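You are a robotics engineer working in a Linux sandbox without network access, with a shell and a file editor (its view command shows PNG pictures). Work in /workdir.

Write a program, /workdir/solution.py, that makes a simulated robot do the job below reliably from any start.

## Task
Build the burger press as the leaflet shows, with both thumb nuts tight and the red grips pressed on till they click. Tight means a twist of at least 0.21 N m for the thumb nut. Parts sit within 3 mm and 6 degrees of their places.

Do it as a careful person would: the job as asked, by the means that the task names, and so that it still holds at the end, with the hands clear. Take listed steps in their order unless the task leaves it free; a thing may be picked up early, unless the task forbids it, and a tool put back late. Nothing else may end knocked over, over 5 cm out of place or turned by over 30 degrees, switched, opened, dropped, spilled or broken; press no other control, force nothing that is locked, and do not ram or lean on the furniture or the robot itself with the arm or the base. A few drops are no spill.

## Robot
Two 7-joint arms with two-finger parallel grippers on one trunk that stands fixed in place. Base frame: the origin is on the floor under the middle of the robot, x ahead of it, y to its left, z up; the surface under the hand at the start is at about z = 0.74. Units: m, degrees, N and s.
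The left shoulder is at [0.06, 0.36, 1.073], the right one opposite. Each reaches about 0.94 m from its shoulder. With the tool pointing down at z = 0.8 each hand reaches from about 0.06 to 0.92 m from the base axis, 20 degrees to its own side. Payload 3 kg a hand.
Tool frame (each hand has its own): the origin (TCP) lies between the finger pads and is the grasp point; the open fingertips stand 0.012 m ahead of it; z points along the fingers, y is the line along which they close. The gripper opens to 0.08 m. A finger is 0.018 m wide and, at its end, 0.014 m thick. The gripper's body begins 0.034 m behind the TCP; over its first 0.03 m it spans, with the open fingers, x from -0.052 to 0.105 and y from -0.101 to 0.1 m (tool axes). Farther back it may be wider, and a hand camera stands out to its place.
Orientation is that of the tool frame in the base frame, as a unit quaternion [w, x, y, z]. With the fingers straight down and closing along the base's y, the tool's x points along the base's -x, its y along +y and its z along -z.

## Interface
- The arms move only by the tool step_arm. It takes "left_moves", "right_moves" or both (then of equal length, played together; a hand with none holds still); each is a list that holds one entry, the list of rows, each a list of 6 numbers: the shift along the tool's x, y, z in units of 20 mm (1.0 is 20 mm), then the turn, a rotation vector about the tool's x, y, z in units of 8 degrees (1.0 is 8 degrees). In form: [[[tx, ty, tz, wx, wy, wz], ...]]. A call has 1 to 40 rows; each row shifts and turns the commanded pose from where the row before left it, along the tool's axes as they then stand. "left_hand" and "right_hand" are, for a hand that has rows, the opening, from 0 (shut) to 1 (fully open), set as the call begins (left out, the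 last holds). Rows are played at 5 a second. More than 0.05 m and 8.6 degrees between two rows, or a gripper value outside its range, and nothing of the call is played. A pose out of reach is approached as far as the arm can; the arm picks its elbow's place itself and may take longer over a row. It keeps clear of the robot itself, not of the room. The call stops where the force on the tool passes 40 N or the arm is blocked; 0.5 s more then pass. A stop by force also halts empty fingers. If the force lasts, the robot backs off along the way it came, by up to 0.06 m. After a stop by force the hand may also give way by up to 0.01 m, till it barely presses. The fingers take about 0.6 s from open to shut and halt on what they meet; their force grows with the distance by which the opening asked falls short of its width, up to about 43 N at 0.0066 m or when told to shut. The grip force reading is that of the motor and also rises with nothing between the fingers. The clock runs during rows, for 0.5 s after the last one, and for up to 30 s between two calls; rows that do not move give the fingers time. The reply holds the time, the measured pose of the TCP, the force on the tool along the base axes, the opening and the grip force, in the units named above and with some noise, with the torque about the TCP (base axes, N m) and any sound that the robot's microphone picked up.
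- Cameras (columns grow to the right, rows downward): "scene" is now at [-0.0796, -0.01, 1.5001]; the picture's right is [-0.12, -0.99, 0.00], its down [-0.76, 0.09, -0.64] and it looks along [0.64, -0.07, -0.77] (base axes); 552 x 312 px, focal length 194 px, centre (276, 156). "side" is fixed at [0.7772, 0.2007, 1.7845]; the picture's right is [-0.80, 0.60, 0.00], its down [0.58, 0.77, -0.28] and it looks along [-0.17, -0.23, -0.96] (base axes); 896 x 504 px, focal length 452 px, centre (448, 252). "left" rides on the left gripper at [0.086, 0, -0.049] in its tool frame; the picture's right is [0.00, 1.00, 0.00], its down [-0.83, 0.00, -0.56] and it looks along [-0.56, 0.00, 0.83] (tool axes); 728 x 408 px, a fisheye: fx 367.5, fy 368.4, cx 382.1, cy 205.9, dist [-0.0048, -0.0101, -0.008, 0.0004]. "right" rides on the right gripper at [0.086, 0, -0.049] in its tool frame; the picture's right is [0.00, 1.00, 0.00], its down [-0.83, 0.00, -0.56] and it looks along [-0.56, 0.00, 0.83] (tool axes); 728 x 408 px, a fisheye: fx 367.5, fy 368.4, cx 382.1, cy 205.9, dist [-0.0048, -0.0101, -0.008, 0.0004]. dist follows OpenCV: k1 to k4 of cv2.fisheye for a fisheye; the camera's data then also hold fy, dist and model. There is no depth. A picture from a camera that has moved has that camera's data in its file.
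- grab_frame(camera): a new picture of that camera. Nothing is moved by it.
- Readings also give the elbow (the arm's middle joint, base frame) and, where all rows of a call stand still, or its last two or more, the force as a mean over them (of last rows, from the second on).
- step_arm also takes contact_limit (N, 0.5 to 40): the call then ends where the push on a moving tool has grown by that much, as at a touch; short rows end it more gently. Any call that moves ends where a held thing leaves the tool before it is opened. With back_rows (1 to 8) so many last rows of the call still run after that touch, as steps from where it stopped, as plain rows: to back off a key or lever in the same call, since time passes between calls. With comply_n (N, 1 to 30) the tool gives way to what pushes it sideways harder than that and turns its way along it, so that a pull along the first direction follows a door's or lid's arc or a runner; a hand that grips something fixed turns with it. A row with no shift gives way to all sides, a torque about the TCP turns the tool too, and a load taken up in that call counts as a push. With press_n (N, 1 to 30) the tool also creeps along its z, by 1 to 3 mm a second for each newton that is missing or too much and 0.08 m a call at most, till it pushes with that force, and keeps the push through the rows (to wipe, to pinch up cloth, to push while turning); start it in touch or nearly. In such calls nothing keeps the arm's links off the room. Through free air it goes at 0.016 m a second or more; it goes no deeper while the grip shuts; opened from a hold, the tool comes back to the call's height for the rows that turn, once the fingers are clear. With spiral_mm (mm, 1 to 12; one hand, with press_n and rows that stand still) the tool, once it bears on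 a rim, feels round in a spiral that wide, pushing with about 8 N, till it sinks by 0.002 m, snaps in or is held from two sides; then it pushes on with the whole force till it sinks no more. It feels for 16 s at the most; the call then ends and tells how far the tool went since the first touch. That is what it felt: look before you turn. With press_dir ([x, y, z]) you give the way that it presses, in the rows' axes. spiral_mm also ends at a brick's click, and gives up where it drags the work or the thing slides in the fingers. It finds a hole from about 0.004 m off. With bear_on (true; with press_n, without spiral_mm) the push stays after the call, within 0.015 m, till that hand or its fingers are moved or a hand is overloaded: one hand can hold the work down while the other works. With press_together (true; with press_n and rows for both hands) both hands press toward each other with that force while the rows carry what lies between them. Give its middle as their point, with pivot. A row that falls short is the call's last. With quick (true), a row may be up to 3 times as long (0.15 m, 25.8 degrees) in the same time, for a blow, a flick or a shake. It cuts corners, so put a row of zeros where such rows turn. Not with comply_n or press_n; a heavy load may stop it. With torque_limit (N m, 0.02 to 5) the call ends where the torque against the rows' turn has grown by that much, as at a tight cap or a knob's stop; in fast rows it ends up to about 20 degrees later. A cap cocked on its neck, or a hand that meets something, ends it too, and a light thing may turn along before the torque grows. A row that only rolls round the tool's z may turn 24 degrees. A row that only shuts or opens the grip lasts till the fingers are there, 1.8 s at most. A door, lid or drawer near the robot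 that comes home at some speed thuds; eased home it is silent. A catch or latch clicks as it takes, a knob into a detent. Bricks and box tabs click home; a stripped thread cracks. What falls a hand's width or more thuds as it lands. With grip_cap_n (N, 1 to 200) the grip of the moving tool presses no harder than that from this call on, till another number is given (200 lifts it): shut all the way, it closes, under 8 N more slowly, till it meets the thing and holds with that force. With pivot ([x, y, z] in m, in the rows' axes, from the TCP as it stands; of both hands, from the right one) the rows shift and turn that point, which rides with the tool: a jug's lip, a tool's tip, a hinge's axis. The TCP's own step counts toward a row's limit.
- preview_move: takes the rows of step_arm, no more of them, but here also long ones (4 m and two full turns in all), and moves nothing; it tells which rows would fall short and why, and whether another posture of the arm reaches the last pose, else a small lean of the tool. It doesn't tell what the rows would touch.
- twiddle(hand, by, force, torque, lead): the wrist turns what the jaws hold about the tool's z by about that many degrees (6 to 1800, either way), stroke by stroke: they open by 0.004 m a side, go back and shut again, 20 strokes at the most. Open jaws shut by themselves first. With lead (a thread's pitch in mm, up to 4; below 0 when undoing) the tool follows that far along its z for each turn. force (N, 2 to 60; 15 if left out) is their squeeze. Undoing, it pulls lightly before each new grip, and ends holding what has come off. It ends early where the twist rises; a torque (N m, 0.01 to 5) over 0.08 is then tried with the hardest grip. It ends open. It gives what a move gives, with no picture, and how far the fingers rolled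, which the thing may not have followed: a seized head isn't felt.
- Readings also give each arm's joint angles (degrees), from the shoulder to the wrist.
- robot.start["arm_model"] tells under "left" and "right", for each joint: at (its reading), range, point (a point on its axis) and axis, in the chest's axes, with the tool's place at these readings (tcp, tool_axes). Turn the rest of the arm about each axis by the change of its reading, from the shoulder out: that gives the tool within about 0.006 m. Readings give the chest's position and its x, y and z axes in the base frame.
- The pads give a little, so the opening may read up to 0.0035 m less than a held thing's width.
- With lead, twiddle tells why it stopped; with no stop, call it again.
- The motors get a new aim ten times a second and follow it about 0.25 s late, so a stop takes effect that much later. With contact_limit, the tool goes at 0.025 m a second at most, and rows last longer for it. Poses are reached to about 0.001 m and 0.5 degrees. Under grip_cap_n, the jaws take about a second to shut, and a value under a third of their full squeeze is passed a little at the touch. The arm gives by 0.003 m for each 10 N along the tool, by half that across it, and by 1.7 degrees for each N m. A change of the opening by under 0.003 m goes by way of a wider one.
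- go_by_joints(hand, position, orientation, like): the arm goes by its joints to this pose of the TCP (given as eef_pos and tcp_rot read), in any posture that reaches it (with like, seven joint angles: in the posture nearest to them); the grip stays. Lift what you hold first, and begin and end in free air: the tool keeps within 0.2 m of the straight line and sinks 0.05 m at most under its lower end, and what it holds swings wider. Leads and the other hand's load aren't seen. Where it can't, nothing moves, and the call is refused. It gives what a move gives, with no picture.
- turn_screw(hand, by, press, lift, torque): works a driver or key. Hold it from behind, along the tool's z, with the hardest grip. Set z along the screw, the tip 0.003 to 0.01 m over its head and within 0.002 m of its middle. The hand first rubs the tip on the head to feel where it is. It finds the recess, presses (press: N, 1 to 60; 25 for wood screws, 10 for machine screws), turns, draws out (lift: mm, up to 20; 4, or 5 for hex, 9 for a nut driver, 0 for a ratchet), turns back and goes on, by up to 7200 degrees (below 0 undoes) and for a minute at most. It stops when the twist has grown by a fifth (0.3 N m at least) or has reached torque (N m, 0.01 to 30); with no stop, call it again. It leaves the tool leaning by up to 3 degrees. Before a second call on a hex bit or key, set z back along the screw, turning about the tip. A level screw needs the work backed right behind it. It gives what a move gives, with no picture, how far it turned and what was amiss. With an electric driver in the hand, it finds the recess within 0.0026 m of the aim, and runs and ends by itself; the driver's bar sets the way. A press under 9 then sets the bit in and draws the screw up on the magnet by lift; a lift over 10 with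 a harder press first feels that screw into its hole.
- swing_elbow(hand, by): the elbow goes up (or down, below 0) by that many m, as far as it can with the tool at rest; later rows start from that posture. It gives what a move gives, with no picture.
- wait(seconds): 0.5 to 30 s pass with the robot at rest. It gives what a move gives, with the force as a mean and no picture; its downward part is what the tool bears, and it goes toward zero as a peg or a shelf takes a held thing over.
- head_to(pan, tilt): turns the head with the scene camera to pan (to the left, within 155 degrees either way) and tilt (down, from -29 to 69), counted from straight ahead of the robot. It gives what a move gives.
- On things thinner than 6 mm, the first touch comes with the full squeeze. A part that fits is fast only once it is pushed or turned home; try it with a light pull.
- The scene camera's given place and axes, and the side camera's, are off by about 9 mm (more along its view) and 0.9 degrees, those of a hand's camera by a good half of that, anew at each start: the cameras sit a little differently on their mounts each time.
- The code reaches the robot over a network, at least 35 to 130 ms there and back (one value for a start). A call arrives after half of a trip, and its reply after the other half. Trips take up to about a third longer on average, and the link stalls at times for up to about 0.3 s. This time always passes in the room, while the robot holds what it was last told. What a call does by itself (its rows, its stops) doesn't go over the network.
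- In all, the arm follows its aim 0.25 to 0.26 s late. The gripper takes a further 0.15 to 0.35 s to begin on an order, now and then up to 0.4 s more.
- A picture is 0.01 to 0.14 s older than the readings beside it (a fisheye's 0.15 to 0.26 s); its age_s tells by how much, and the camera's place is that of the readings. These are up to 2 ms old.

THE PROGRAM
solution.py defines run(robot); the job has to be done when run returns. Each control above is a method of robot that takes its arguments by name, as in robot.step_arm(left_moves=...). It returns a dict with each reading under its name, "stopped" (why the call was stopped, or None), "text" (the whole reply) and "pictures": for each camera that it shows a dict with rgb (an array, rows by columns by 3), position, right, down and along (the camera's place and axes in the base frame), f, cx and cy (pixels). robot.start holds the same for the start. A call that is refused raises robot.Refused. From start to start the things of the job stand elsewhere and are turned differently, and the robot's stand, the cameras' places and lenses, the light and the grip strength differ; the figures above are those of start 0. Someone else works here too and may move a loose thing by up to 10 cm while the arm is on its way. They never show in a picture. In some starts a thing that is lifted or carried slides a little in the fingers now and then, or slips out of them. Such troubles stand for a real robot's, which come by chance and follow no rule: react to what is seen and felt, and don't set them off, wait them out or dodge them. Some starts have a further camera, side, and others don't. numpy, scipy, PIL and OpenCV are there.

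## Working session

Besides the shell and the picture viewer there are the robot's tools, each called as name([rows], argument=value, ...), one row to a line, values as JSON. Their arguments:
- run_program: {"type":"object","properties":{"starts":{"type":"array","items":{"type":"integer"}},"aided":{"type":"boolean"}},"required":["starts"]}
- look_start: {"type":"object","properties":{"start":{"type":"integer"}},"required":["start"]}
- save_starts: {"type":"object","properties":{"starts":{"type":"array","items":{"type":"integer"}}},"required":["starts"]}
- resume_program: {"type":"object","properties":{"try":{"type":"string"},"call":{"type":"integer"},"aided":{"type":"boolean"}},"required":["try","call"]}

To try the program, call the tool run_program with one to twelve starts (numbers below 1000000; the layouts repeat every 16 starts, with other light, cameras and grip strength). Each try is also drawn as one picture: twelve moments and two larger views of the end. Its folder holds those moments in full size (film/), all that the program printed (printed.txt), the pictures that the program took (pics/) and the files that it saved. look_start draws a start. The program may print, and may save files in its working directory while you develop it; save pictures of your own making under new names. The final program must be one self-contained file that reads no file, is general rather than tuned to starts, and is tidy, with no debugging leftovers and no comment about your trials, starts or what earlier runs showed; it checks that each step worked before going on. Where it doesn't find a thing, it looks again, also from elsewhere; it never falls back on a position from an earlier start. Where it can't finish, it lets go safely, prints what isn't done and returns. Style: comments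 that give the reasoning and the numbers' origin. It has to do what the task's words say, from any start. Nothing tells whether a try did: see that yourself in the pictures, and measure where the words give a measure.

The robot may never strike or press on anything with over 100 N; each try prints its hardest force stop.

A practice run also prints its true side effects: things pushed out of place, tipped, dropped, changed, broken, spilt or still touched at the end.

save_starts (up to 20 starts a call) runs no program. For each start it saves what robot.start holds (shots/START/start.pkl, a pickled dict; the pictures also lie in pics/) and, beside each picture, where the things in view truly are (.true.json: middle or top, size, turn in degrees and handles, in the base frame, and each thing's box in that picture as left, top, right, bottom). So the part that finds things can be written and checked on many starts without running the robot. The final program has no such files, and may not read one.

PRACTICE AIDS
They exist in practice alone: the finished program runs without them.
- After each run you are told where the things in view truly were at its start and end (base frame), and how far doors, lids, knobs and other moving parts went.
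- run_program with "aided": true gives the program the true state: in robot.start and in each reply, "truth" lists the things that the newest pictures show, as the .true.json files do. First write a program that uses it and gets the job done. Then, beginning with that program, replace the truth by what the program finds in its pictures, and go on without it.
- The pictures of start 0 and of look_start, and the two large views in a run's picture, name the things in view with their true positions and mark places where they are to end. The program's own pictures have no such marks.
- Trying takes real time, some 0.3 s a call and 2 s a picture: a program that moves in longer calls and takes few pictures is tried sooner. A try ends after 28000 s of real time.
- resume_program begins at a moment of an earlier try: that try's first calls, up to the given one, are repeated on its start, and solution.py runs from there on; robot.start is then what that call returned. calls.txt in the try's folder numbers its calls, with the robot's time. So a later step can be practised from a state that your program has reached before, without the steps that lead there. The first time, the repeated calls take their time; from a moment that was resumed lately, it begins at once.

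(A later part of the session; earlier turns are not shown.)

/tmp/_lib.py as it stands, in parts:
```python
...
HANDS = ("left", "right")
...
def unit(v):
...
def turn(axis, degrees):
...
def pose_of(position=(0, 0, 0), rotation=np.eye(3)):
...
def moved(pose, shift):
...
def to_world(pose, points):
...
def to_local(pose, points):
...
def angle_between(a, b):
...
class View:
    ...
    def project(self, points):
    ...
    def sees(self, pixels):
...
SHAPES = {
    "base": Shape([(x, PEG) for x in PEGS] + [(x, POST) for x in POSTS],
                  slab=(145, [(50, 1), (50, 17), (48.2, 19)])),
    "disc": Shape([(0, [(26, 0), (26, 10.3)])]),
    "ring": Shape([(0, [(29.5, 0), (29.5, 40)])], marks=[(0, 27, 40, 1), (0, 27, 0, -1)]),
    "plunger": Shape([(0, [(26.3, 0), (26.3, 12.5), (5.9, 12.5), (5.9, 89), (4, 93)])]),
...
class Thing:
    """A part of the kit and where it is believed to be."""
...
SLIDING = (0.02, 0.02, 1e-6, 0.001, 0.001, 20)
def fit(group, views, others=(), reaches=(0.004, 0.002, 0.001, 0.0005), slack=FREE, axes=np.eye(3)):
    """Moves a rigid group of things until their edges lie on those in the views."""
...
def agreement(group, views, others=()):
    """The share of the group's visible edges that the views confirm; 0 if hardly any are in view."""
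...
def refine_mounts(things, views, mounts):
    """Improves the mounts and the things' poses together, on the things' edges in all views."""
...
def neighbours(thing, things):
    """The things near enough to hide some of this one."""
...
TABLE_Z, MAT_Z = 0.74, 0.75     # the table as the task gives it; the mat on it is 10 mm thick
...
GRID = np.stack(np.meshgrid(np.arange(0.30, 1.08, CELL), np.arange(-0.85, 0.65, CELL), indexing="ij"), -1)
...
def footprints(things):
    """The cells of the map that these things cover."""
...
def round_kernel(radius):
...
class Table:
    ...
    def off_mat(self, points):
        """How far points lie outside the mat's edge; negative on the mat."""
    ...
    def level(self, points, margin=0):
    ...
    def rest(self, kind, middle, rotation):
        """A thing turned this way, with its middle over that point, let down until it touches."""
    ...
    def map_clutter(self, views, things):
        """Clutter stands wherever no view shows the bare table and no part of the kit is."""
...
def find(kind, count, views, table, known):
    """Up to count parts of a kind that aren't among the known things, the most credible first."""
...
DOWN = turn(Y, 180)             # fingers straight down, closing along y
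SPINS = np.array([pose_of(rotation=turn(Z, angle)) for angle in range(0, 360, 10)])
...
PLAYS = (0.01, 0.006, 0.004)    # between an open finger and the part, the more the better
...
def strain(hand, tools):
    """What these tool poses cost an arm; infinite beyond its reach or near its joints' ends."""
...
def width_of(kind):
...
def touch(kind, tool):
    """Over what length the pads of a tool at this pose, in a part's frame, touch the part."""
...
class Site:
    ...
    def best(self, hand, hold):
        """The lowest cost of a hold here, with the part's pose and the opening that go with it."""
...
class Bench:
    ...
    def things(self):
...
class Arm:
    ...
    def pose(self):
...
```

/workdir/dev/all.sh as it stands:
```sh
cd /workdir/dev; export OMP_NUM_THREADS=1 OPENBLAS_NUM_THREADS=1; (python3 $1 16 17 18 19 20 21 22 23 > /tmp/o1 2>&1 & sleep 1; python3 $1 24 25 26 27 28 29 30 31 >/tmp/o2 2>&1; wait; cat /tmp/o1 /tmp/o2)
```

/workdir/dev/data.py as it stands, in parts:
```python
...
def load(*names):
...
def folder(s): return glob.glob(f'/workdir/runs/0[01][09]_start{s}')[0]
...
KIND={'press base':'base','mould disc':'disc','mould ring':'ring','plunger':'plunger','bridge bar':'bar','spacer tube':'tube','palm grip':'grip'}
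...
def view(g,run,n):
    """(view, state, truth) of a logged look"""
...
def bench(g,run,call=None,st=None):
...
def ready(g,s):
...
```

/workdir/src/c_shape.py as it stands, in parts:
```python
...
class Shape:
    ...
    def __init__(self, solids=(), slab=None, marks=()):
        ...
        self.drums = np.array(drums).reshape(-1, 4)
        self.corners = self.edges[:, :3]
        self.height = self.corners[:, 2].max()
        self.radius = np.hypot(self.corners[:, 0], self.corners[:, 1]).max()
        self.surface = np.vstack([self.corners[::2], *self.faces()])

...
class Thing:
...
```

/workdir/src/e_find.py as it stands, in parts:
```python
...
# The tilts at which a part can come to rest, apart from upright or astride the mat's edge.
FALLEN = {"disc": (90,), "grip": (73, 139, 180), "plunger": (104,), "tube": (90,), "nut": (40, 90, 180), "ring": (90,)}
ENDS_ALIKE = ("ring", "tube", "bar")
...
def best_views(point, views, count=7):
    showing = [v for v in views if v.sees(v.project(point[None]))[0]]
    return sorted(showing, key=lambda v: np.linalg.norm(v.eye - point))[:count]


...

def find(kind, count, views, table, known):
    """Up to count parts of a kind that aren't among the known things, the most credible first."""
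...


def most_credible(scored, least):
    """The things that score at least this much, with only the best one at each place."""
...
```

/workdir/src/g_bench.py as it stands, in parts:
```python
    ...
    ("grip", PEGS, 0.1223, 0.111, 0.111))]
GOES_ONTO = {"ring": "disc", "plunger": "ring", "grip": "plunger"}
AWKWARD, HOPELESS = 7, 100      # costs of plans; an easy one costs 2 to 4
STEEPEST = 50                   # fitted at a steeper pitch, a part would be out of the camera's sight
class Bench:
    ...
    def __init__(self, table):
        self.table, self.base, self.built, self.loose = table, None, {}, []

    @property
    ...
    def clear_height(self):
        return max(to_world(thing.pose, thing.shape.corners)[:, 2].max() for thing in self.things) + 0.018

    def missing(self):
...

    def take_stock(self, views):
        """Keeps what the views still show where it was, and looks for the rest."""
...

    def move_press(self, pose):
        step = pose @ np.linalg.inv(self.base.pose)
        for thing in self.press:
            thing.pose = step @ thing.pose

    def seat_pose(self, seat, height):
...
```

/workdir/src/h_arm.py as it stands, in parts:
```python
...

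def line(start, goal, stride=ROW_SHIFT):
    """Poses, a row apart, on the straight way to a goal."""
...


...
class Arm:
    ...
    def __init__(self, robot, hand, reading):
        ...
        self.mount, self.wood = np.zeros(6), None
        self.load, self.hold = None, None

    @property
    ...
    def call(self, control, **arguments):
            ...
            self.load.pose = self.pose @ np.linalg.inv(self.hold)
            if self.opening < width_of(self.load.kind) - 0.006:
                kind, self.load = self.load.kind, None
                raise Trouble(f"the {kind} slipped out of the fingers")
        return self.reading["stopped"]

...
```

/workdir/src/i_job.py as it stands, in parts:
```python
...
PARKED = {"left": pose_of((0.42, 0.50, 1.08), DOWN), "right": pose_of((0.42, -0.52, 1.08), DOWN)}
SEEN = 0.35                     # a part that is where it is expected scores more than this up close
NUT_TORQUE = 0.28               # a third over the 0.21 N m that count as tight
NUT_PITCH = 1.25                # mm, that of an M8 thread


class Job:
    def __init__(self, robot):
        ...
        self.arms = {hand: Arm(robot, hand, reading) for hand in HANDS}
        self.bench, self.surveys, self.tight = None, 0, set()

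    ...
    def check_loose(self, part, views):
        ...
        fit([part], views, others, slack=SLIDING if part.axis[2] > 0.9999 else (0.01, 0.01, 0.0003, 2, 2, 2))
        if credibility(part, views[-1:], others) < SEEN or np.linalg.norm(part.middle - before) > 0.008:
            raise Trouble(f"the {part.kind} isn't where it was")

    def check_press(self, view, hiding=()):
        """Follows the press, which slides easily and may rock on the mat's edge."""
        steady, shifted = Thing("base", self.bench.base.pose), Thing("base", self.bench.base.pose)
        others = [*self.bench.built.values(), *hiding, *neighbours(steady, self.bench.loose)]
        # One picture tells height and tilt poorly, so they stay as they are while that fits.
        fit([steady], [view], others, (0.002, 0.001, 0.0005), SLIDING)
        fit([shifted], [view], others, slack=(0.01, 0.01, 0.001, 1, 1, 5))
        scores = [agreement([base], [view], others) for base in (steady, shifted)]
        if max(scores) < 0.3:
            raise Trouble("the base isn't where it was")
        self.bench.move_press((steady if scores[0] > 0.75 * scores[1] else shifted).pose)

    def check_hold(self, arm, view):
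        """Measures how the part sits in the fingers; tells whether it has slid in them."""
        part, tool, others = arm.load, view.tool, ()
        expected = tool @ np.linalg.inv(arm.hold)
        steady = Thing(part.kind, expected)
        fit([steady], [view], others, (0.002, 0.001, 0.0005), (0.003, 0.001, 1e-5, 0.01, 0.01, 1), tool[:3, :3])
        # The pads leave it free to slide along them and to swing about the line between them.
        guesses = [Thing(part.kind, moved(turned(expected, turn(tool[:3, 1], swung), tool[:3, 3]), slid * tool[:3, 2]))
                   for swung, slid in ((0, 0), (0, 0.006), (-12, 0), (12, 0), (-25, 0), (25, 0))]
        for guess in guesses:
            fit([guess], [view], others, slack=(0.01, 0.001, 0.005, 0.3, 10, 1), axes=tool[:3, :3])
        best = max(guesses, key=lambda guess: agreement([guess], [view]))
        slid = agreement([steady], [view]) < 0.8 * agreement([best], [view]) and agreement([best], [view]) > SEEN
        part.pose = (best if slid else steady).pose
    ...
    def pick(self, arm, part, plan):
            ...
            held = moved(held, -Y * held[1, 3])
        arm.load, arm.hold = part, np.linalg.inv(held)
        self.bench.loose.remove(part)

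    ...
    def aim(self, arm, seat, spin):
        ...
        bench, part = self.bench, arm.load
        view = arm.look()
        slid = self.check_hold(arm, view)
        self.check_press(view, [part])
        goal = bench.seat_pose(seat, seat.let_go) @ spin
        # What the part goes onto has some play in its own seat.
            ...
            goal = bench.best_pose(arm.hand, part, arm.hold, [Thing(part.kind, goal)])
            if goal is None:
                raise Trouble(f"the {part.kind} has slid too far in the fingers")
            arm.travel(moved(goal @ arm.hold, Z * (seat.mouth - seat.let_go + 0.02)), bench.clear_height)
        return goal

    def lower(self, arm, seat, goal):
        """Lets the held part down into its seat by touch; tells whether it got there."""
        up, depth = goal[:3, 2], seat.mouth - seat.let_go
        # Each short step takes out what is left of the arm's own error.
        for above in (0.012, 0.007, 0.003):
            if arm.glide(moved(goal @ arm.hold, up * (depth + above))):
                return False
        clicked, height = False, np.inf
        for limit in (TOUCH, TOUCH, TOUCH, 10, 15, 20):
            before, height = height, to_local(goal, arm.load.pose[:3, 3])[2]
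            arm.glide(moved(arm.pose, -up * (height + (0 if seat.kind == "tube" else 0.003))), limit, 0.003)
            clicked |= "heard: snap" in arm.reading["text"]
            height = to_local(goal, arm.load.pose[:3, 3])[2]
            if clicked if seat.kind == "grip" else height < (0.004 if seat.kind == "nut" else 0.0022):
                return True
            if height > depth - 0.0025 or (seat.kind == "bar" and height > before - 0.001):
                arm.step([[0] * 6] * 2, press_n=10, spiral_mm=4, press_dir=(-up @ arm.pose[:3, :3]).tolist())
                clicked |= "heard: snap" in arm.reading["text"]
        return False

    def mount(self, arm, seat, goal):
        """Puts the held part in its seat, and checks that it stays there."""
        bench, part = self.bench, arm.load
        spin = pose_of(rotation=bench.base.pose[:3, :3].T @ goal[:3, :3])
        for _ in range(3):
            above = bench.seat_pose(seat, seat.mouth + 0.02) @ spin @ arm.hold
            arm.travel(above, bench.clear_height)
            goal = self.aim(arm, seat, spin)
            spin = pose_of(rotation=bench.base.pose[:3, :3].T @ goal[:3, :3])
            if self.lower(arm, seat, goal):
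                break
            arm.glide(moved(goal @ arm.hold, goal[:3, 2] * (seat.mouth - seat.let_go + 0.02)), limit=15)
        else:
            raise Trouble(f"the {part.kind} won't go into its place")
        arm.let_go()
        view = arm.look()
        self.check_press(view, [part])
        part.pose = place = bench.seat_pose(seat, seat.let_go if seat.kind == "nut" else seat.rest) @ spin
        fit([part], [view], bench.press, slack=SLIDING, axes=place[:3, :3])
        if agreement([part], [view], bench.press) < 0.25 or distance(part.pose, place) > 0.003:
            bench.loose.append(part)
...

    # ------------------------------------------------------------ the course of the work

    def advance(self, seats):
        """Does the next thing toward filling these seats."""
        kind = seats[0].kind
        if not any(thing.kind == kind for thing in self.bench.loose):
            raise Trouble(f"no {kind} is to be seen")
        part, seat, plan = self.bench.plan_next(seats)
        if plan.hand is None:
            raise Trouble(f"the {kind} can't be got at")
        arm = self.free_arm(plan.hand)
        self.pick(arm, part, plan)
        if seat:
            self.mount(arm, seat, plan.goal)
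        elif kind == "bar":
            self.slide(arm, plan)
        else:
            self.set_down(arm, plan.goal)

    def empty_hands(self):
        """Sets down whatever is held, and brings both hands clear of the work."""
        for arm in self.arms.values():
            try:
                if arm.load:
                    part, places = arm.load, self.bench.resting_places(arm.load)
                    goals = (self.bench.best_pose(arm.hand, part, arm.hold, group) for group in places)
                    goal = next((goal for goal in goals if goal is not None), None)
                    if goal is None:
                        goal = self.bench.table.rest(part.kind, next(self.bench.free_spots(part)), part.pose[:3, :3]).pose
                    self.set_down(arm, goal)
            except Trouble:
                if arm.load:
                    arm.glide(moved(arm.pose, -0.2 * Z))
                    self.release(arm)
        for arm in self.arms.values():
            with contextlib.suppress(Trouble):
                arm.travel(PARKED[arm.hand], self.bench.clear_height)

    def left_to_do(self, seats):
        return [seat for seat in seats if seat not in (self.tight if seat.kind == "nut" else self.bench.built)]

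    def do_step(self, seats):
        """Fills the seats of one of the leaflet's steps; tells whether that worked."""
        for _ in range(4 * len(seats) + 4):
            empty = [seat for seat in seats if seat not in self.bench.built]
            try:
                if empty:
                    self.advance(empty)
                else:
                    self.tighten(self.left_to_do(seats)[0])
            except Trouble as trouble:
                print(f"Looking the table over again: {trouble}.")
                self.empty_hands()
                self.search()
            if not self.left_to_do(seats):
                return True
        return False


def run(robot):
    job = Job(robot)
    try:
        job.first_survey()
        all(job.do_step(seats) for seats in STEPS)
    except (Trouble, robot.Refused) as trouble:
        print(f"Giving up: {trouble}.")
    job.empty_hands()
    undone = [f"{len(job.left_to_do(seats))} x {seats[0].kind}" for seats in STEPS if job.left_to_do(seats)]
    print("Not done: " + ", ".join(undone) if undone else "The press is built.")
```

View /workdir/view/leaf.png

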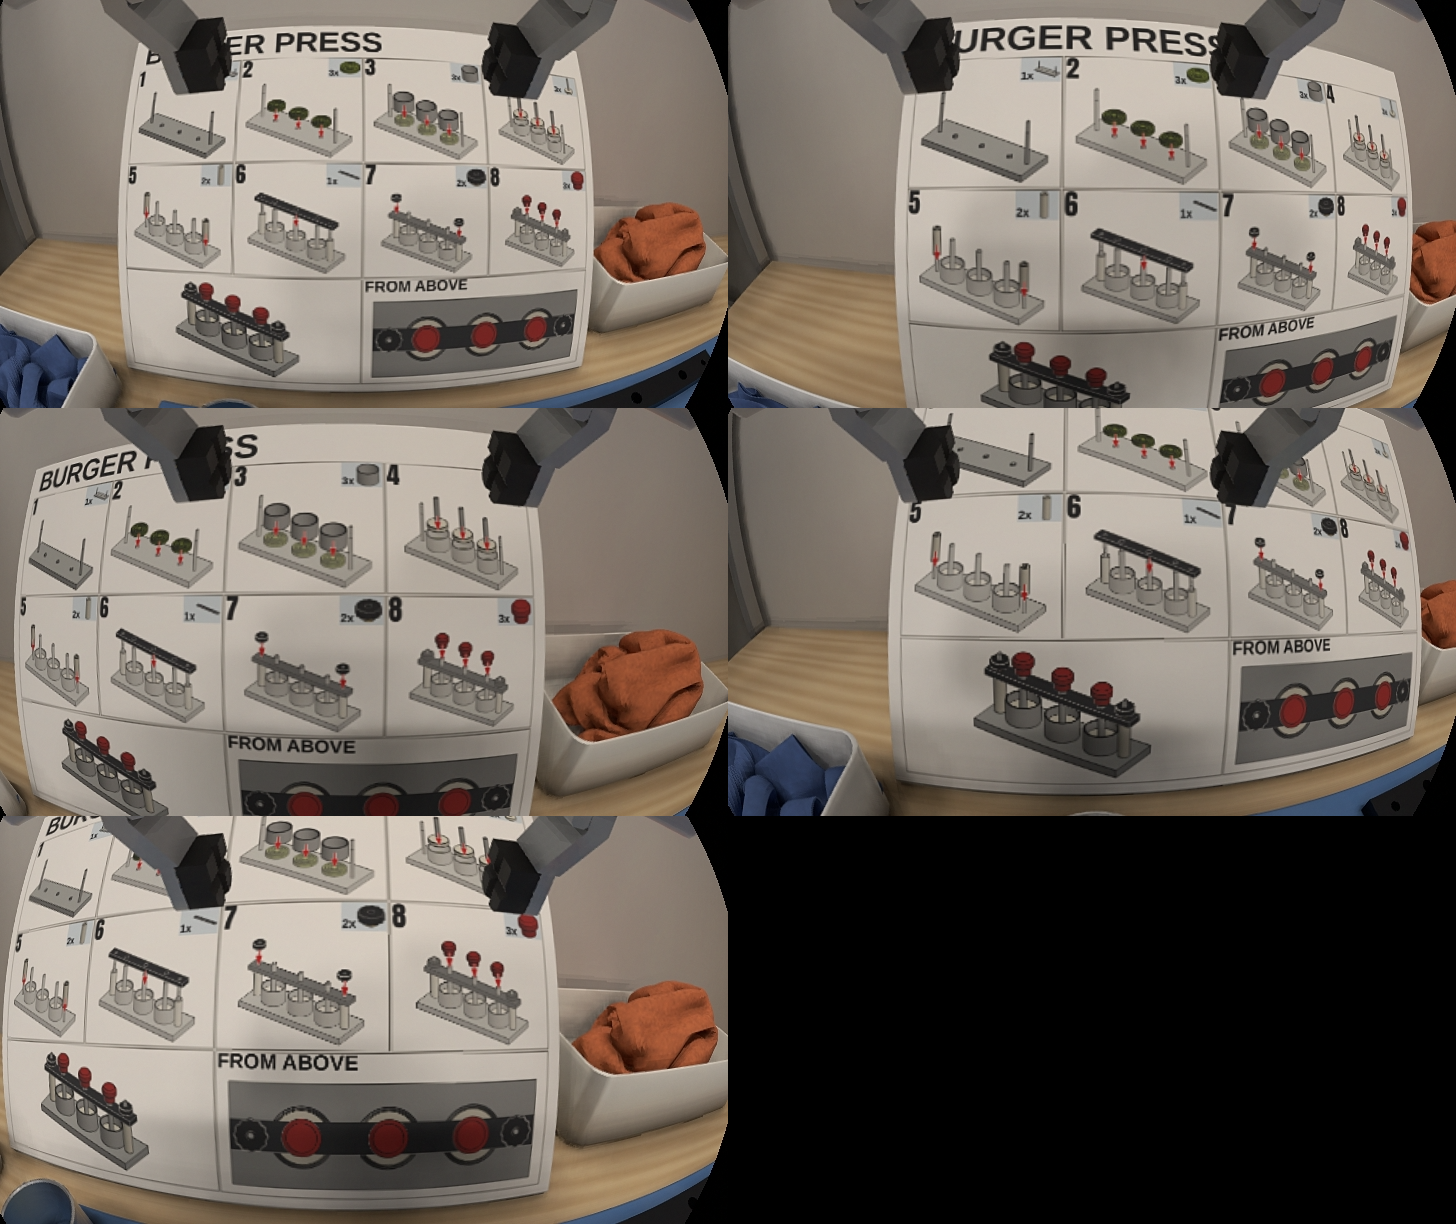

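```bash
cd /workdir; python3 - <<'E'
import re
p='src/c_shape.py'; s=open(p).read()
s=s.replace("""        self.corners = self.edges[:, :3]
""","""        self.corners = self.edges[:, :3]
        if slab is not None:                # its lowest edge is rounded, and shows a little above its sole
            self.corners = np.vstack([self.corners, self.rectangle(*self.block[:2])[0]])
""") if False else s
open(p,'w').write(s)
E
cat dev/t11.py | head -40; python3 - <<'E'
import sys; sys.path.insert(0,'/workdir/dev')
import data,pickle,numpy as np
np.set_printoptions(precision=4,suppress=True,linewidth=200)
g=data.load(); globals().update({k:v for k,v in g.items() if not k.startswith('__')})
for s in (16,19,20,27,30):
    V,T,tb,m=data.ready(g,s)
    t=[x for x in T if x['name']=='press base'][0]
    b=find('base',1,V,tb,[])[0]
    local=to_local(tb.mat,b.middle); side=np.argmax(abs(local[:2])-tb.mat_half); out=tb.mat[:3,side]*np.sign(local[side])
    cs=to_world(b.pose,np.array([(x,y,0) for x in(-.145,.145) for y in(-.05,.05)]))
    off=tb.off_mat(cs)
    print(s,'truth',t['centre'],t['tilt'],t['foot_top_z'],'est',b.middle,'tilt %.2f'%angle_between(b.axis,Z),'lean along out %.2f, along edge %.2f'%(np.degrees(b.axis@out),np.degrees(b.axis@np.cross(out,Z))),'com off %.3f'%tb.off_mat(b.pose[:3,3]),'corner off',off,'z',cs[:,2],'max %.2f'%np.degrees(.01/off.max()))
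E
```

```text
from data import *
g=load(); globals().update(g); np.set_printoptions(suppress=True,linewidth=200)
for s in map(int,sys.argv[1:]):
    V,T,tb,m=ready(g,s); t0=time.time(); b=Bench(tb); b.take_stock(V); refine_mounts(b.things,V,m); b.take_stock(V); o=''
    for t in b.things:
        k=t.kind; tr=[x for x in T if KIND[x['name']]==k]; e=min(tr,key=lambda x:np.linalg.norm(t.middle-x['centre'])) if tr else None
        tl=angle_between(t.axis,Z); bad=e and (np.linalg.norm(t.middle-e['centre'])>.002 or min(abs(tl-e['tilt']),abs(180-tl-e['tilt']) if k in ENDS_ALIKE else 99)>2)
        c=credibility(t,best_views(t.middle,V),neighbours(t,b.things))
        if bad or c<.57 or (tl>20): o+=(f' {k} {c:.2f}'+(f'/{tl:.0f}' if tl>.1 else '')+(f"!{np.round((t.middle-e['centre'])*1e3)}t{e['tilt']}" if bad else '')).replace('0.','.')
    g['CREDIBLE']=.3; fl=[(k,round(credibility(t,best_views(t.middle,V),neighbours(t,b.things)),2),t.middle[:2].round(2).tolist()) for k in ('nut','ring','tube') for t in find(k,1,V,tb,b.things)] if os.environ.get('F') else ''; g['CREDIBLE']=.49
    print(s,f'{time.time()-t0:.0f}s',b.missing() or '',o,[x for x in fl if x[1]>.42],flush=True)
    pickle.dump((tb.__dict__,[(t.kind,t.pose) for t in b.things]),open(folder(s)+'/bench.pkl','wb'))
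16 truth [0.506, -0.018, 0.813] 1 [0.744, 0.882] est [ 0.5056 -0.0182  0.8121] tilt 1.14 lean along out 1.13, along edge -0.09 com off -0.007 corner off [ 0.1387  0.1377 -0.1455 -0.1446] z [0.7436 0.7438 0.7494 0.7496] max 4.13
19 truth [0.528, -0.213, 0.812] 3 [0.739, 0.885] est [ 0.5276 -0.2128  0.8113] tilt 3.34 lean along out 3.26, along edge 0.75 com off 0.024 corner off [-0.0792  0.0126  0.0347  0.1265] z [0.7532 0.7485 0.7433 0.7385] max 4.53
20 truth [0.514, -0.176, 0.811] 2 [0.739, 0.883] est [ 0.5143 -0.1765  0.8099] tilt 2.38 lean along out 2.33, along edge 0.47 com off 0.038 corner off [-0.1121 -0.0613  0.1373  0.1882] z [0.7509 0.7495 0.7395 0.7381] max 3.04
27 truth [0.514, -0.116, 0.811] 2 [0.739, 0.884] est [ 0.5146 -0.1167  0.8096] tilt 2.45 lean along out 2.29, along edge -0.88 com off 0.038 corner off [ 0.1121  0.1789 -0.1034 -0.0366] z [0.7392 0.7376 0.7507 0.7492] max 3.20
30 truth [0.53, -0.18, 0.815] 0 [0.75, 0.881] est [ 0.53   -0.1804  0.8155] tilt 0.00 lean along out -0.00, along edge 0.00 com off -0.026 corner off [-0.1337 -0.0435 -0.0085  0.0817] z [0.75 0.75 0.75 0.75] max 7.02
```

```bash
cd /workdir; cat > dev/u13.py <<'E'
from data import *
g=load(); globals().update(g); np.set_printoptions(precision=2,suppress=True,linewidth=200)
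for s in map(int,sys.argv[1:]):
    V,T,tb,m=ready(g,s); tbd,th=pickle.load(open(folder(s)+'/bench.pkl','rb')); things=[Thing(*x) for x in th]
    refine_mounts(things,V,m); o={}
    for t in things:
        tr=[x for x in T if KIND[x['name']]==t.kind]
        if not tr: continue
        e=min(tr,key=lambda x:np.linalg.norm(t.middle-x['centre']))
        if e['tilt']==0: o.setdefault(t.kind,[]).append((t.pose[2,3]-tb.level(t.middle))*1e3)
    b=things[0]
    print(s,{k:round(float(np.mean(v)),1) for k,v in o.items()},'tilt',np.degrees(b.pose[2,:2]))
E
bash dev/all.sh u13.py
```

```text
16 {'bar': 0.1, 'disc': -0.1, 'grip': 0.7, 'plunger': 0.4, 'tube': 0.3, 'ring': 3.1} tilt [1.17 0.11]
17 {'base': -0.3, 'bar': 0.0, 'disc': -0.0, 'grip': 0.7, 'plunger': 0.3, 'tube': -0.2, 'ring': 0.1} tilt [0.05 0.14]
18 {'base': -0.1, 'bar': -0.3, 'disc': -0.4, 'grip': 3.6, 'plunger': 0.0, 'tube': -0.2, 'ring': -0.2} tilt [0.01 0.12]
19 {'bar': -0.4, 'disc': -0.2, 'grip': -0.2, 'plunger': -0.4, 'tube': -0.1, 'ring': -0.0} tilt [-2.06 -2.62]
20 {'bar': -0.4, 'disc': -0.3, 'grip': 0.2, 'plunger': -0.5, 'tube': -0.2, 'ring': -0.1} tilt [-2.35 -0.78]
21 {'base': -0.0, 'bar': 0.4, 'disc': 0.0, 'grip': 0.8, 'plunger': 0.3, 'tube': 0.1, 'ring': 0.1} tilt [-0.01  0.08]
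22 {'base': -0.6, 'bar': -0.3, 'disc': -0.4, 'grip': 0.3, 'plunger': -0.3, 'tube': -0.3, 'ring': -0.4} tilt [0.07 0.06]
23 {'base': 0.0, 'bar': 0.2, 'disc': -0.1, 'grip': 0.6, 'plunger': 0.2, 'tube': 0.1, 'ring': -0.2} tilt [0.1  0.16]
24 {'base': -0.8, 'bar': -0.3, 'disc': -0.2, 'grip': -0.2, 'plunger': -0.8, 'tube': -0.2, 'ring': -0.0} tilt [0.21 0.04]
25 {'base': -0.4, 'bar': -0.3, 'disc': -0.2, 'grip': 0.1, 'plunger': -0.3, 'tube': -0.2, 'ring': 0.1} tilt [0.08 0.08]
26 {'base': -0.5, 'bar': -0.2, 'disc': -0.4, 'grip': 0.3, 'plunger': -0.3, 'tube': -0.2, 'ring': -0.1} tilt [-0.05  0.15]
27 {'bar': -0.5, 'disc': -0.6, 'grip': -0.1, 'plunger': -0.8, 'tube': -0.8, 'ring': -0.5} tilt [ 2.34 -0.9 ]
28 {'base': -0.0, 'bar': 0.4, 'disc': 0.0, 'grip': 0.6, 'plunger': 0.1, 'tube': 0.3, 'ring': -0.2} tilt [0.08 0.09]
29 {'base': -0.4, 'bar': -0.0, 'disc': -0.3, 'grip': 0.7, 'plunger': 0.2, 'tube': -0.2, 'ring': -0.3} tilt [0.07 0.15]
30 {'base': -0.9, 'bar': -0.1, 'disc': -0.4, 'grip': 0.6, 'plunger': 0.5, 'tube': -0.2, 'ring': -0.4} tilt [-0.13  0.12]
31 {'base': 0.0, 'bar': 0.4, 'disc': -0.3, 'grip': 0.7, 'plunger': 0.4, 'tube': 0.3, 'ring': 0.1} tilt [0.03 0.03]
```

```bash
cd /workdir; grep -h spiral runs/01[23]*/log.txt | sed -E 's/.*first touch/ft/; s/\((left|right) hand\)//; s/-?[0-9]\.[0-9]+, -?[0-9]\.[0-9]+, //; s/(\[-?[0-9]\.[0-9]{3})[0-9]/\1/' | cut -c1-200 | sort | uniq -c | sort -rn | head -24; cat dev/t16.py
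```

```text
      6 ft: [-0.000]
      4 ft: [0.0] | stopped in row 2 : it sank and bears again, or is held from two sides; the commanded pose is now the measured one
      3 ft: [0.000] | stopped in row 2 : it sank and bears again, or is held from two sides; the commanded pose is now the measured one
      3 ft: [-0.002] | stopped in row 2 : it sank and bears again, or is held from two sides; the commanded pose is now the measured one
      2 ft: [-0.000] | stopped in row 2 : it sank and bears again, or is held from two sides; the commanded pose is now the measured one
      1 ft: [-0.030] | stopped in row 2 : it sank and bears again, or is held from two sides; the commanded pose is now the measured one
      1 ft: [-0.006] | stopped in row 2 : it sank and bears again, or is held from two sides; the commanded pose is now the measured one
      1 ft: [-0.005] | stopped in row 2 : it sank and bears again, or is held from two sides; the commanded pose is now the measured one
      1 ft: [-0.003] | stopped in row 2 : it sank and bears again, or is held from two sides; the commanded pose is now the measured one
from data import *
import re
g=load('abcdefg'); globals().update(g)
def bench(s):
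    d,th=pickle.load(open(folder(s)+'/bench.pkl','rb')); tb=Table.__new__(Table); tb.__dict__=d
    b=Bench(tb); th=[Thing(*x) for x in th]; b.base=th[0]; b.loose=th[1:]
    if s==16: b.loose.append(tb.rest('nut',np.array([.47,-.15,0]),turn(Y,90)))
    if s==23: b.loose.append(tb.rest('tube',np.array([.517,-.196,0]),np.eye(3)))
    if s==24:
        t=min(b.loose,key=lambda t:np.linalg.norm(t.middle[:2]-[.844,-.495])); t.pose=tb.rest('grip',t.middle,turn(Y,139)).pose
    return b
def show(p,t): 
    if p.hand is None: return '--'
    return f"{p.hand[0]}{p.cost:.1f}"+(f"/t{angle_between(-(p.start@p.hold)[:3,2],Z):.0f}p{angle_between(-(p.start@p.hold)[:3,2],t.axis):.0f}" if angle_between(-(p.start@p.hold)[:3,2],Z)>17 or angle_between(-(p.start@p.hold)[:3,2],t.axis)>17 else '')+('n' if p.opening<width_of(t.kind)+.015 else '')
if __name__=='__main__':
  for s in map(int,sys.argv[1:]):
    b=bench(s); o=f'L{s-16}'; t0=time.time()
    for seats in STEPS:
        seats=list(seats); o+=' '+seats[0].kind[:2].upper()
        while seats:
            for _ in range(4):
                part,seat,plan=b.plan_next(seats); pl=Thing(part.kind,plan.goal) if seat is None else None; o+=' '+show(plan,part)
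                if pl is None: break
                part.pose=pl.pose; o+=f'[@{pl.middle[0]:.2f},{pl.middle[1]:.2f},{angle_between(pl.axis,Z):.0f}]'
            b.loose.remove(part); part.pose=b.seat_pose(seat,seat.rest); b.built[seat]=part; seats.remove(seat)
    print(re.sub(r' [lr][1-4]\.\d(?= |$)','',o),f'{time.time()-t0:.0f}s',flush=True)
```

```bash
cd /workdir; cp -r src /tmp/src_v1; python3 - <<'E'
def sub(p,a,b,n=1):
    s=open(p).read(); assert s.count(a)>=1,(p,a); open(p,'w').write(s.replace(a,b) if n==0 else s.replace(a,b,n))
def between(p,a,b,new):
    s=open(p).read(); i=s.index(a); j=s.index(b,i) if b else len(s); open(p,'w').write(s[:i]+new+s[j:])
# ---- find
p='src/e_find.py'
sub(p,'''FALLEN = {"disc": (90,), "grip": (73, 139, 180), "plunger": (104,), "tube": (90,), "nut": (40, 90, 180), "ring": (90,)}''',
'''FALLEN = {"bar": (), "disc": (90,), "grip": (73, 139, 180), "plunger": (104,), "tube": (90,),
          "nut": (40, 90, 180), "ring": (90,)}''')
sub(p,'''    showing = [v for v in views if v.sees(v.project(point[None]))[0]]
''','''    showing = [v for v in views if len(views) <= count or v.sees(v.project(point[None]))[0]]
''')
between(p,'def find(kind','def most_credible','''def find(kind, count, views, table, known, doubted=()):
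    """Up to count parts of a kind on the table, the most credible first.

    They aren't among the known things, nor at the doubted places.
    """
    # Within reach, and not inside what is too bulky to be a part.
    allowed = (np.linalg.norm(GRID, axis=-1) < 1.08) & (abs(GRID[..., 0] - 0.65) < 0.32) & ~footprints(known)
    allowed &= ~ndimage.binary_dilation(table.depth > 0.042, round_kernel(0.027))
    scored = []
    for group in (round_guesses if kind in SIGNS else long_guesses)(kind, views, table, allowed):
        close, others = best_views(group[0].middle, views), neighbours(group[0], known)
        for thing in group:
            fit([thing], close[:4], (), (0.005, 0.003), SLIDING)
        group.sort(key=lambda thing: -credibility(thing, close[:4], ()))
        for thing in group[:3]:
            fit([thing], close, others, (0.003, 0.002, 0.001, 0.0005))
            if rests(thing, table) and not any(overlap(thing, other) for other in [*known, *doubted]):
                settle(thing, close, others, table)
                scored.append((credibility(thing, close, others), thing))
        if len(most_credible(scored, CREDIBLE + 0.1)) >= count:
            break
    return most_credible(scored, CREDIBLE if kind in SIGNS else 0.35)[:count]


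''')
# ---- bench
p='src/g_bench.py'
sub(p,'''GOES_ONTO = {''','''PERCH = {"nut": 0.008, "grip": 0.008}   # how far above its rest a part may sit until it is made fast
GOES_ONTO = {''')
sub(p,'''        self.table, self.base, self.built, self.loose = table, None, {}, []
''','''        self.table, self.base, self.loose = table, None, []
        self.built, self.fast = {}, set()       # the part in each filled seat; the seats that are made fast
        self.doubted = []                       # what seemed to be a part until it was looked at closely
''')
sub(p,'''        return max(to_world(thing.pose, thing.shape.corners)[:, 2].max() for thing in self.things) + 0.018
''','''        tops = [to_world(thing.pose, thing.shape.corners)[:, 2].max() for thing in self.things]
        return max([MAT_Z + SHAPES["base"].height, *tops]) + 0.018
''')
between(p,'    def take_stock','    def move_press','''    def left_to_do(self, seats):
        return [seat for seat in seats if seat not in (self.fast if seat.kind in PERCH else self.built)]

    def next_step(self):
        """The seats of the leaflet's first step that isn't done; None if the press is built."""
        return next(filter(self.left_to_do, STEPS), None)

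    def follow_base(self, views):
        """Fits the press to views from several sides; tells whether it is about where it was."""
        base = Thing("base", self.base.pose)
        close, others = best_views(base.middle, views), [*self.built.values(), *neighbours(base, self.loose)]
        fit([base], close, others, (0.006, 0.004, 0.002, 0.001, 0.0005))
        settle(base, close, others, self.table)
        if agreement([base], close, others) > SEEN:
            self.move_press(base.pose)
        return self.base.pose is base.pose

    def check_seat(self, seat, views):
        """Notes, and tells, whether the views show a part sitting properly in a seat."""
        self.built.pop(seat, None)
        place, perch = self.seat_pose(seat, seat.rest), PERCH.get(seat.kind, 0)
        part = Thing(seat.kind, self.seat_pose(seat, seat.rest + 0.6 * perch))
        close, others = best_views(part.middle, views), neighbours(part, self.things)
        fit([part], close, others, (0.003, 0.002, 0.001, 0.0005), (0.005, 0.005, 0.005, 5, 5, 5))
        x, y, z = to_local(place, part.middle - part.axis * part.shape.height / 2)
        # The task allows 3 mm and 6 degrees.  A disc that has missed its peg is 4 mm too high.
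        if (agreement([part], close, others) > SEEN and np.hypot(x, y) < 0.003 and -0.003 < z < perch + 0.002
                and angle_between(part.axis, place[:3, 2]) < 5):
            part.pose = self.seat_pose(seat, seat.rest + np.clip(z, 0, perch))
            self.built[seat] = part
        return seat in self.built

    def take_stock(self, views):
        """Keeps what the views still show where it was, and looks for the rest."""
        if self.base is None:
            self.base = next(iter(find("base", 1, views, self.table, [])), None)
        elif not self.follow_base(views):
            for base in find("base", 1, views, self.table, []):
                self.move_press(max(base.pose @ SPINS[::18], key=lambda pose: pose[:3, 0] @ self.base.pose[:3, 0]))
        # A part may have fallen into its seat, or have been knocked out of it.
        for seats in STEPS if self.base else ():
            for seat in seats:
                covered = any(GOES_ONTO.get(top.kind) == seat.kind and top.along == seat.along for top in self.built)
                if not covered and seat not in self.fast:
                    self.check_seat(seat, views)
            if any(seat not in self.built for seat in seats):
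                break
        self.loose = [thing for thing in self.loose if still_there(thing, views, self.things, self.table)]
        if "bar" in self.missing():
            self.loose += find("bar", 1, views, self.table, self.things)
        self.table.map_clutter(views, self.things)
        for doubted in [self.doubted, []] if self.doubted else [[]]:
            for kind, count in self.missing().items():
                if kind in SIGNS:
                    self.loose += find(kind, count, views, self.table, self.things, doubted)
        self.table.map_clutter(views, self.things)

''')
sub(p,'''        step = pose @ np.linalg.inv(self.base.pose)
        for thing in self.press:
            thing.pose = step @ thing.pose
''','''        for thing in self.built.values():
            thing.pose = pose @ np.linalg.inv(self.base.pose) @ thing.pose
        self.base.pose = pose
''')
sub(p,'''AWKWARD, HOPELESS''','''SEEN = 0.33                     # a thing that is where it is expected scores more than this
AWKWARD, HOPELESS''')
# ---- arm
p='src/h_arm.py'
sub(p,'''        self.load, self.hold = None, None
''','''        self.load, self.hold, self.held_at = None, None, 0      # the part, the tool's pose on it, the opening
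''')
sub(p,'''            if self.opening < width_of(self.load.kind) - 0.006:
                kind, self.load = self.load.kind, None
                raise Trouble(f"the {kind} slipped out of the fingers")
''','''            if self.opening < self.held_at - 0.004 or "left the tool" in self.reading["text"]:
                self.reading.update(self.robot.wait(seconds=2))     # for the fingers and the part to come to rest
                kind, self.held_at = self.load.kind, self.opening
                if self.opening < 0.003:
                    self.load = None
                raise Trouble(f"the {kind} slipped")
''')
# ---- job
p='src/i_job.py'
sub(p,'''SEEN = 0.35                     # a part that is where it is expected scores more than this up close
''','')
sub(p,'''NUT_PITCH = 1.25                # mm, that of an M8 thread
''','''NUT_PITCH = 1.25                # mm, that of an M8 thread
PATIENCE = 12                   # so many moves in a row may bring the press no further
''')
sub(p,'''        self.bench, self.surveys, self.tight = None, 0, set()''','''        self.bench, self.surveys = None, 0''')
sub(p,'''        if credibility(part, views[-1:], others) < SEEN or np.linalg.norm(part.middle - before) > 0.008:
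''','''        if credibility(part, views[-1:], others) < SEEN or np.linalg.norm(part.middle - before) > 0.008:
            self.bench.loose.remove(part)
            self.bench.doubted.append(part)
''')
between(p,'    def check_press','    def check_hold','''    def check_press(self, view, hiding=()):
        """Corrects the press's place from one close view, which tells little of its height and tilt."""
        steady, shifted = Thing("base", self.bench.base.pose), Thing("base", self.bench.base.pose)
        others = [*self.bench.built.values(), *hiding, *neighbours(steady, self.bench.loose)]
        fit([steady], [view], others, (0.002, 0.001, 0.0005), SLIDING)
        fit([shifted], [view], others, (0.006, 0.004, 0.002, 0.001, 0.0005), SLIDING)
        scores = [agreement([base], [view], others) for base in (steady, shifted)]
        if max(scores) < 0.3:
            raise Trouble("the base isn't where it was")
        self.bench.move_press((steady if scores[0] > 0.85 * scores[1] else shifted).pose)

    def look_around(self, arm):
        """Views of the press from where the hand has let go, and from either side.

        It slides easily and may rock on the mat's edge, so it is measured anew after each touch.
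        """
        views, above = [arm.look()], arm.lifted(arm.pose, self.bench.clear_height)
        for side in (1, -1):
            arm.travel(aside(arm.hand, above, side), self.bench.clear_height)
            views.append(arm.look())
        if not self.bench.follow_base(views):
            raise Trouble("the base isn't where it was")
        return views

''')
sub(p,'''        arm.load, arm.hold = part, np.linalg.inv(held)
''','''        arm.load, arm.hold, arm.held_at = part, np.linalg.inv(held), arm.opening
''')
sub(p,'''        view = arm.look()
        slid = self.check_hold(arm, view)
        self.check_press(view, [part])
''','''        view = arm.look()
        slid = self.check_hold(arm, view)
        self.check_press(view, [part])
''')
between(p,'    def lower','    # ------------------------------------------------------------ the course','''    def lower(self, arm, seat, goal):
        """Lets the held part down into its seat by touch; tells whether it may be let go."""
        up, depth = goal[:3, 2], seat.mouth - seat.let_go
        # Each short step takes out what is left of the arm's own error.
        for above in (0.012, 0.007, 0.003):
            if arm.glide(moved(goal @ arm.hold, up * (depth + above))):
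                self.bench.table.bumps.append(goal @ arm.hold)
                return False
        height, spirals = depth + 0.003, 0
        for limit in (TOUCH, TOUCH, TOUCH, 10, 15):
            before = height
            arm.glide(moved(arm.pose, -up * (height + (0 if seat.kind == "tube" else 0.003))), limit, 0.003)
            height = to_local(goal, arm.load.pose[:3, 3])[2]
            stuck = height > before - 0.001
            # From halfway down, a part that binds in the fingers drops home once it is free.
            if "heard: snap" in arm.reading["text"] or height < min(depth / 2, 1 if stuck else 0.003):
                return True
            if height > depth / 2 and (stuck or seat.kind == "disc"):
                if spirals == (2 if seat.kind == "bar" else 1):     # more would only drag the base about
                    return False
                spirals += 1
                arm.step([[0] * 6] * 2, press_n=10, spiral_mm=4, press_dir=(-up @ arm.pose[:3, :3]).tolist())
                height = to_local(goal, arm.load.pose[:3, 3])[2]
                if "heard: snap" in arm.reading["text"] or (seat.kind == "disc" and "it sank" in arm.reading["text"]):
                    return True
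        return height < depth / 2

    def mount(self, arm, seat, goal):
        """Puts the held part in its seat, and checks that it stays there."""
        bench, part = self.bench, arm.load
        for _ in range(2):
            spin = pose_of(rotation=bench.base.pose[:3, :3].T @ goal[:3, :3])
            above = bench.seat_pose(seat, seat.mouth + 0.02) @ spin @ arm.hold
            # From straight above, the bar would hide the press.
            arm.travel(aside(arm.hand, above, 1) if seat.kind == "bar" else above, bench.clear_height)
            goal = self.aim(arm, seat, spin)
            if self.lower(arm, seat, goal):
                break
            arm.glide(moved(arm.pose, goal[:3, 2] * (seat.mouth - seat.let_go + 0.02)), limit=15)
        else:
            raise Trouble(f"the {part.kind} won't go into its place")
        clicked = "heard: snap" in arm.reading["text"]
        arm.let_go()
        if clicked and seat.kind == "grip":
            bench.built[seat], part.pose = part, bench.seat_pose(seat, seat.rest)
            bench.fast.add(seat)
        views = self.look_around(arm)
        if seat not in bench.fast and not bench.check_seat(seat, views):
            raise Trouble(f"the {part.kind} hasn't stayed in its place")

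    def fasten(self, seat):
        """Takes hold of a nut or a grip that sits on its post or stem, and makes it fast."""
        bench, part = self.bench, self.bench.built[seat]
        hold = pose_of(Z * {"nut": 0.016, "grip": 0.025}[seat.kind], DOWN)
        site = bench.site(part, hold[None], PLAYS[1:2])
        (_, pose, opening), hand = min([(site.best(hand, 0), hand) for hand in HANDS], key=lambda entry: entry[0][0])
        if pose is None:
            raise Trouble(f"a {seat.kind} is out of reach")
        arm, part.pose = self.free_arm(hand), pose
        arm.travel(backed(part.pose @ hold, 0.04), bench.clear_height, opening)
        self.check_press(arm.look())
        for away in (0.012, 0.005, 0):
            self.reach(arm, backed(part.pose @ hold, away))
        arm.set_fingers(0)
        if abs(arm.opening - width_of(seat.kind)) > 0.004:
            arm.let_go()
            raise Trouble(f"the fingers missed the {seat.kind}")
        done = self.tighten(arm) if seat.kind == "nut" else self.push_on(arm)
        # One that jams or stops short of its rest isn't fast, whatever it feels like.
        height = to_local(bench.base.pose, arm.pose[:3, 3])[2] - hold[2, 3]
        part.pose = bench.seat_pose(seat, height)
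        arm.let_go()
        if done and height < seat.rest + 0.004:
            bench.fast.add(seat)
        self.look_around(arm)
        if seat not in bench.fast:
            raise Trouble(f"a {seat.kind} isn't fast yet")

    @staticmethod
    def tighten(arm):
        """Runs a nut down its thread; it counts as tight once the torque is reached twice in a row."""
        arm.glide(backed(arm.pose, -0.003), stride=0.002)       # onto the start of its thread
        stops = 0
        for _ in range(7):
            arm.call("twiddle", hand=arm.hand, by=1080, force=15, torque=NUT_TORQUE, lead=NUT_PITCH)
            stops = stops + 1 if "rose to the torque" in arm.reading["text"] else 0
            if stops == 2 or "nothing" in arm.reading["text"]:
                break
        return stops == 2

    @staticmethod
    def push_on(arm):
        """Presses a grip on till it clicks, or bears 15 N, which is thrice what its catch needs."""
        return arm.glide(backed(arm.pose, -0.015), limit=15, stride=0.003)

''')
between(p,'    def advance',None,'''    def advance(self, seats):
        """Does the next thing toward finishing one of the leaflet's steps."""
        kind, empty = seats[0].kind, [seat for seat in seats if seat not in self.bench.built]
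        if not empty:
            return self.fasten(self.bench.left_to_do(seats)[0])
        if not any(thing.kind == kind for thing in self.bench.loose):
            raise Trouble(f"no {kind} is to be seen")
        part, seat, plan = self.bench.plan_next(empty)
        if plan.hand is None:
            raise Trouble(f"the {kind} can't be got at")
        arm = self.free_arm(plan.hand)
        self.pick(arm, part, plan)
        if seat:
            return self.mount(arm, seat, plan.goal)
        return self.slide(arm, plan) if kind == "bar" else self.set_down(arm, plan.goal)

    def put_away(self, arm):
        """Sets a held part down at a free place; failing that, where the hand is."""
        bench, part = self.bench, arm.load
        with contextlib.suppress(Trouble):
            places = itertools.chain([[arm.source]] * rests(arm.source, bench.table), bench.resting_places(part))
            goals = (bench.best_pose(arm.hand, part, arm.hold, group) for group in places)
            goal = next((goal for goal in goals if goal is not None), None)
            if goal is None:
                spot = next(bench.free_spots(part), arm.source.middle)
                goal = bench.table.rest(part.kind, spot, part.pose[:3, :3]).pose
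            self.set_down(arm, goal)
        if arm.load:
            with contextlib.suppress(Trouble):
                arm.glide(moved(arm.pose, -0.25 * Z))
            arm.let_go()

    def empty_hands(self):
        """Sets down whatever is held, and brings both hands clear of the work."""
        for arm in self.arms.values():
            if arm.load:
                self.put_away(arm)
        for arm in self.arms.values():
            with contextlib.suppress(Trouble):
                arm.travel(PARKED[arm.hand], self.bench.clear_height)

    def work(self):
        """Goes through the leaflet's steps for as long as that brings the press further."""
        furthest, idle = 0, 0
        while self.bench.next_step() and idle < PATIENCE:
            try:
                self.advance(self.bench.next_step())
            except Trouble as trouble:
                print(f"Looking the table over again: {trouble}.")
                self.empty_hands()
                self.search()
            progress = len(self.bench.built) + len(self.bench.fast)
            furthest, idle = max(furthest, progress), 0 if progress > furthest else idle + 1


def run(robot):
    job = Job(robot)
    try:
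        job.first_survey()
        job.work()
    except (Trouble, robot.Refused) as trouble:
        print(f"Giving up: {trouble}.")
    job.empty_hands()
    undone = [f"{len(left)} x {left[0].kind}" for left in map(job.bench.left_to_do, STEPS) if left]
    print("Not done: " + ", ".join(undone) if undone else "The press is built.")
''')
sub(p,'''        arm.load, arm.hold, arm.held_at = part, np.linalg.inv(held), arm.opening
''','''        arm.load, arm.hold, arm.held_at = part, np.linalg.inv(held), arm.opening
        arm.source = Thing(part.kind, part.pose)
''')
sub(p,'''            if goal is None:
                raise Trouble(f"the {part.kind} has slid too far in the fingers")
            arm.travel(moved(goal @ arm.hold, Z * (seat.mouth - seat.let_go + 0.02)), bench.clear_height)
        return goal
''','''            if goal is None:
                raise Trouble(f"the {part.kind} has slid too far in the fingers")
        if slid or seat.kind == "bar":
            arm.travel(moved(goal @ arm.hold, goal[:3, 2] * (seat.mouth - seat.let_go + 0.02)), bench.clear_height)
        return goal
''')
p='src/h_arm.py'
sub(p,'''        self.load, self.hold, self.held_at = None, None, 0      # the part, the tool's pose on it, the opening
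''','''        # The part, where it came from, the tool's pose in its frame, and the fingers' opening on it.
        self.load, self.source, self.hold, self.held_at = None, None, None, 0
''')
sub(p,'''def line(start''','''def aside(hand, tool, side):
    """A pose 0.07 m to one side of this one, or as near to that side as the arm reaches."""
    way = side * 0.07 * unit(tool[:3, 1] * [1, 1, 0])
    poses = [moved(tool, turn(Z, angle) @ way) for angle in (0, 30, -30, 60, -60, 90, -90, 180)]
    return next((pose for pose in poses if np.isfinite(strain(hand, pose))), tool)


def line(start''')
E
cat > dev/u14.py <<'E'
# seat checks on logged surveys
from data import *
import re
g=load(); globals().update(g); np.set_printoptions(precision=1,suppress=True,linewidth=200)
for run in sys.argv[1:]:
  for n in [int(x) for x in re.findall(r'STOCK v(\d+)',open(f'/workdir/runs/{run}/log.txt').read())][2:]:
    L=[view(g,run,k) for k in range(n-13,n+1)]; V=[x[0] for x in L]; b=bench(g,run,0+9999,L[-1][1]); b.fast=set()
    was=set(b.built); ok=b.follow_base(V); o=f'{run[-2:]} v{n} {ok} {agreement([b.base],best_views(b.base.middle,V),b.things):.2f}'
    for seats in STEPS:
        for seat in seats:
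            if any(GOES_ONTO.get(top.kind) == seat.kind and top.along == seat.along for top in b.built): continue
            r=b.check_seat(seat,V)
            part=Thing(seat.kind,b.seat_pose(seat,seat.rest+.6*PERCH.get(seat.kind,0))); close,others=best_views(part.middle,V),[t for t in neighbours(part,b.things) if t is not b.built.get(seat)]
            fit([part], close, others, (0.003, 0.002, 0.001, 0.0005), (0.005, 0.005, 0.005, 5, 5, 5)); a=agreement([part],close,others); d=to_local(b.seat_pose(seat,seat.rest),part.pose[:3,3])*1e3
            o+=f" {seat.kind[:2]}{'+' if r else '-'}{'' if r==(seat in was) else '!'}{a*100:.0f}"+(f'{d}/{angle_between(part.axis,b.base.axis):.0f}' if (a>.28 and (not r or abs(d).max()>1.5)) else '')
        if any(s not in b.built for s in seats): break
    print(o,flush=True)
E
cd dev; (python3 u14.py 013_start48 013_start49 013_start53 > /tmp/o1 2>&1 & sleep 1; python3 u14.py 013_start50 013_start52 013_start54 012_start33 012_start39 > /tmp/o2 2>&1; wait; cat /tmp/o1 /tmp/o2 | cut -c1-230)
```

```text
48 v43 True 0.57 di+72 di+71 di-4
48 v59 True 0.61 di+77 di+72 di-1
48 v83 True 0.62 di+76 di+77 ri+63 ri-16 ri-16
49 v44 True 0.56 di-!0 di+65 di+68
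49 v64 True 0.55 di-!22 di+67
49 v78 True 0.55 di-!25 di+63
49 v92 True 0.56 di-!31[-1.  -0.  -2.2]/3 di+63
49 v110 True 0.52 di-!20
53 v66 True 0.55 pl+53 pl+42 pl+45[-1.5  0.4 -0.4]/0 tu-9 tu-17
50 v34 True 0.56 di+74 di+!72 di-5
50 v48 True 0.60 di+77 di+!72 di-2
50 v62 True 0.59 di+69 di+!71 di-5
50 v80 True 0.59 di+75 di+!76 di+72 ri-16 ri-13 ri-14
50 v94 True 0.55 di+74 di+!73 di+72 ri-15 ri-17 ri-14
50 v108 True 0.59 di+76 di+!73 di+72 ri-14 ri-13 ri-12
50 v122 True 0.58 di+71 di+!70 di+69 ri-16 ri-14 ri-16
50 v136 True 0.58 di+74 di+!76 di+72 ri-15 ri-13 ri-13
50 v150 True 0.56 di+72 di+!71 di+71 ri-18 ri-15 ri-14
52 v34 True 0.54 di+79 di-0 di-4
52 v54 True 0.57 di+80 di-3 di+75
52 v75 False 0.11 di-!10 di-11 di-!10
54 v73 True 0.51 pl+49[-1.9  0.4 -0.1]/1 pl+50[-1.5 -0.4 -0.1]/1 pl+48 tu+65 tu+66 ba-20
54 v88 True 0.50 pl+50[-2.   0.4 -1.1]/1 pl+49 pl+44 tu+70 tu+62 ba-13
54 v106 True 0.53 pl+54[-1.8  0.3 -0.7]/0 pl+49 pl+44 tu+64 tu+60 ba-18
33 v82 True 0.56 ri+60 pl-7 pl+43 pl+43[-2.   1.2 -1.6]/1
39 v42 True 0.63 di-2 di-1 di-2
39 v56 True 0.61 di-2 di-4 di-2
39 v109 True 0.59 ri+58 pl+49 pl+44 pl-11
39 v123 True 0.57 ri+60 pl+52 pl+52 pl-11
39 v137 True 0.59 ri+59 pl+48 pl+41[-1.5  0.6 -1.7]/1 pl-15
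39 v158 True 0.58 ri+59 pl+48 pl+48 pl-16
```

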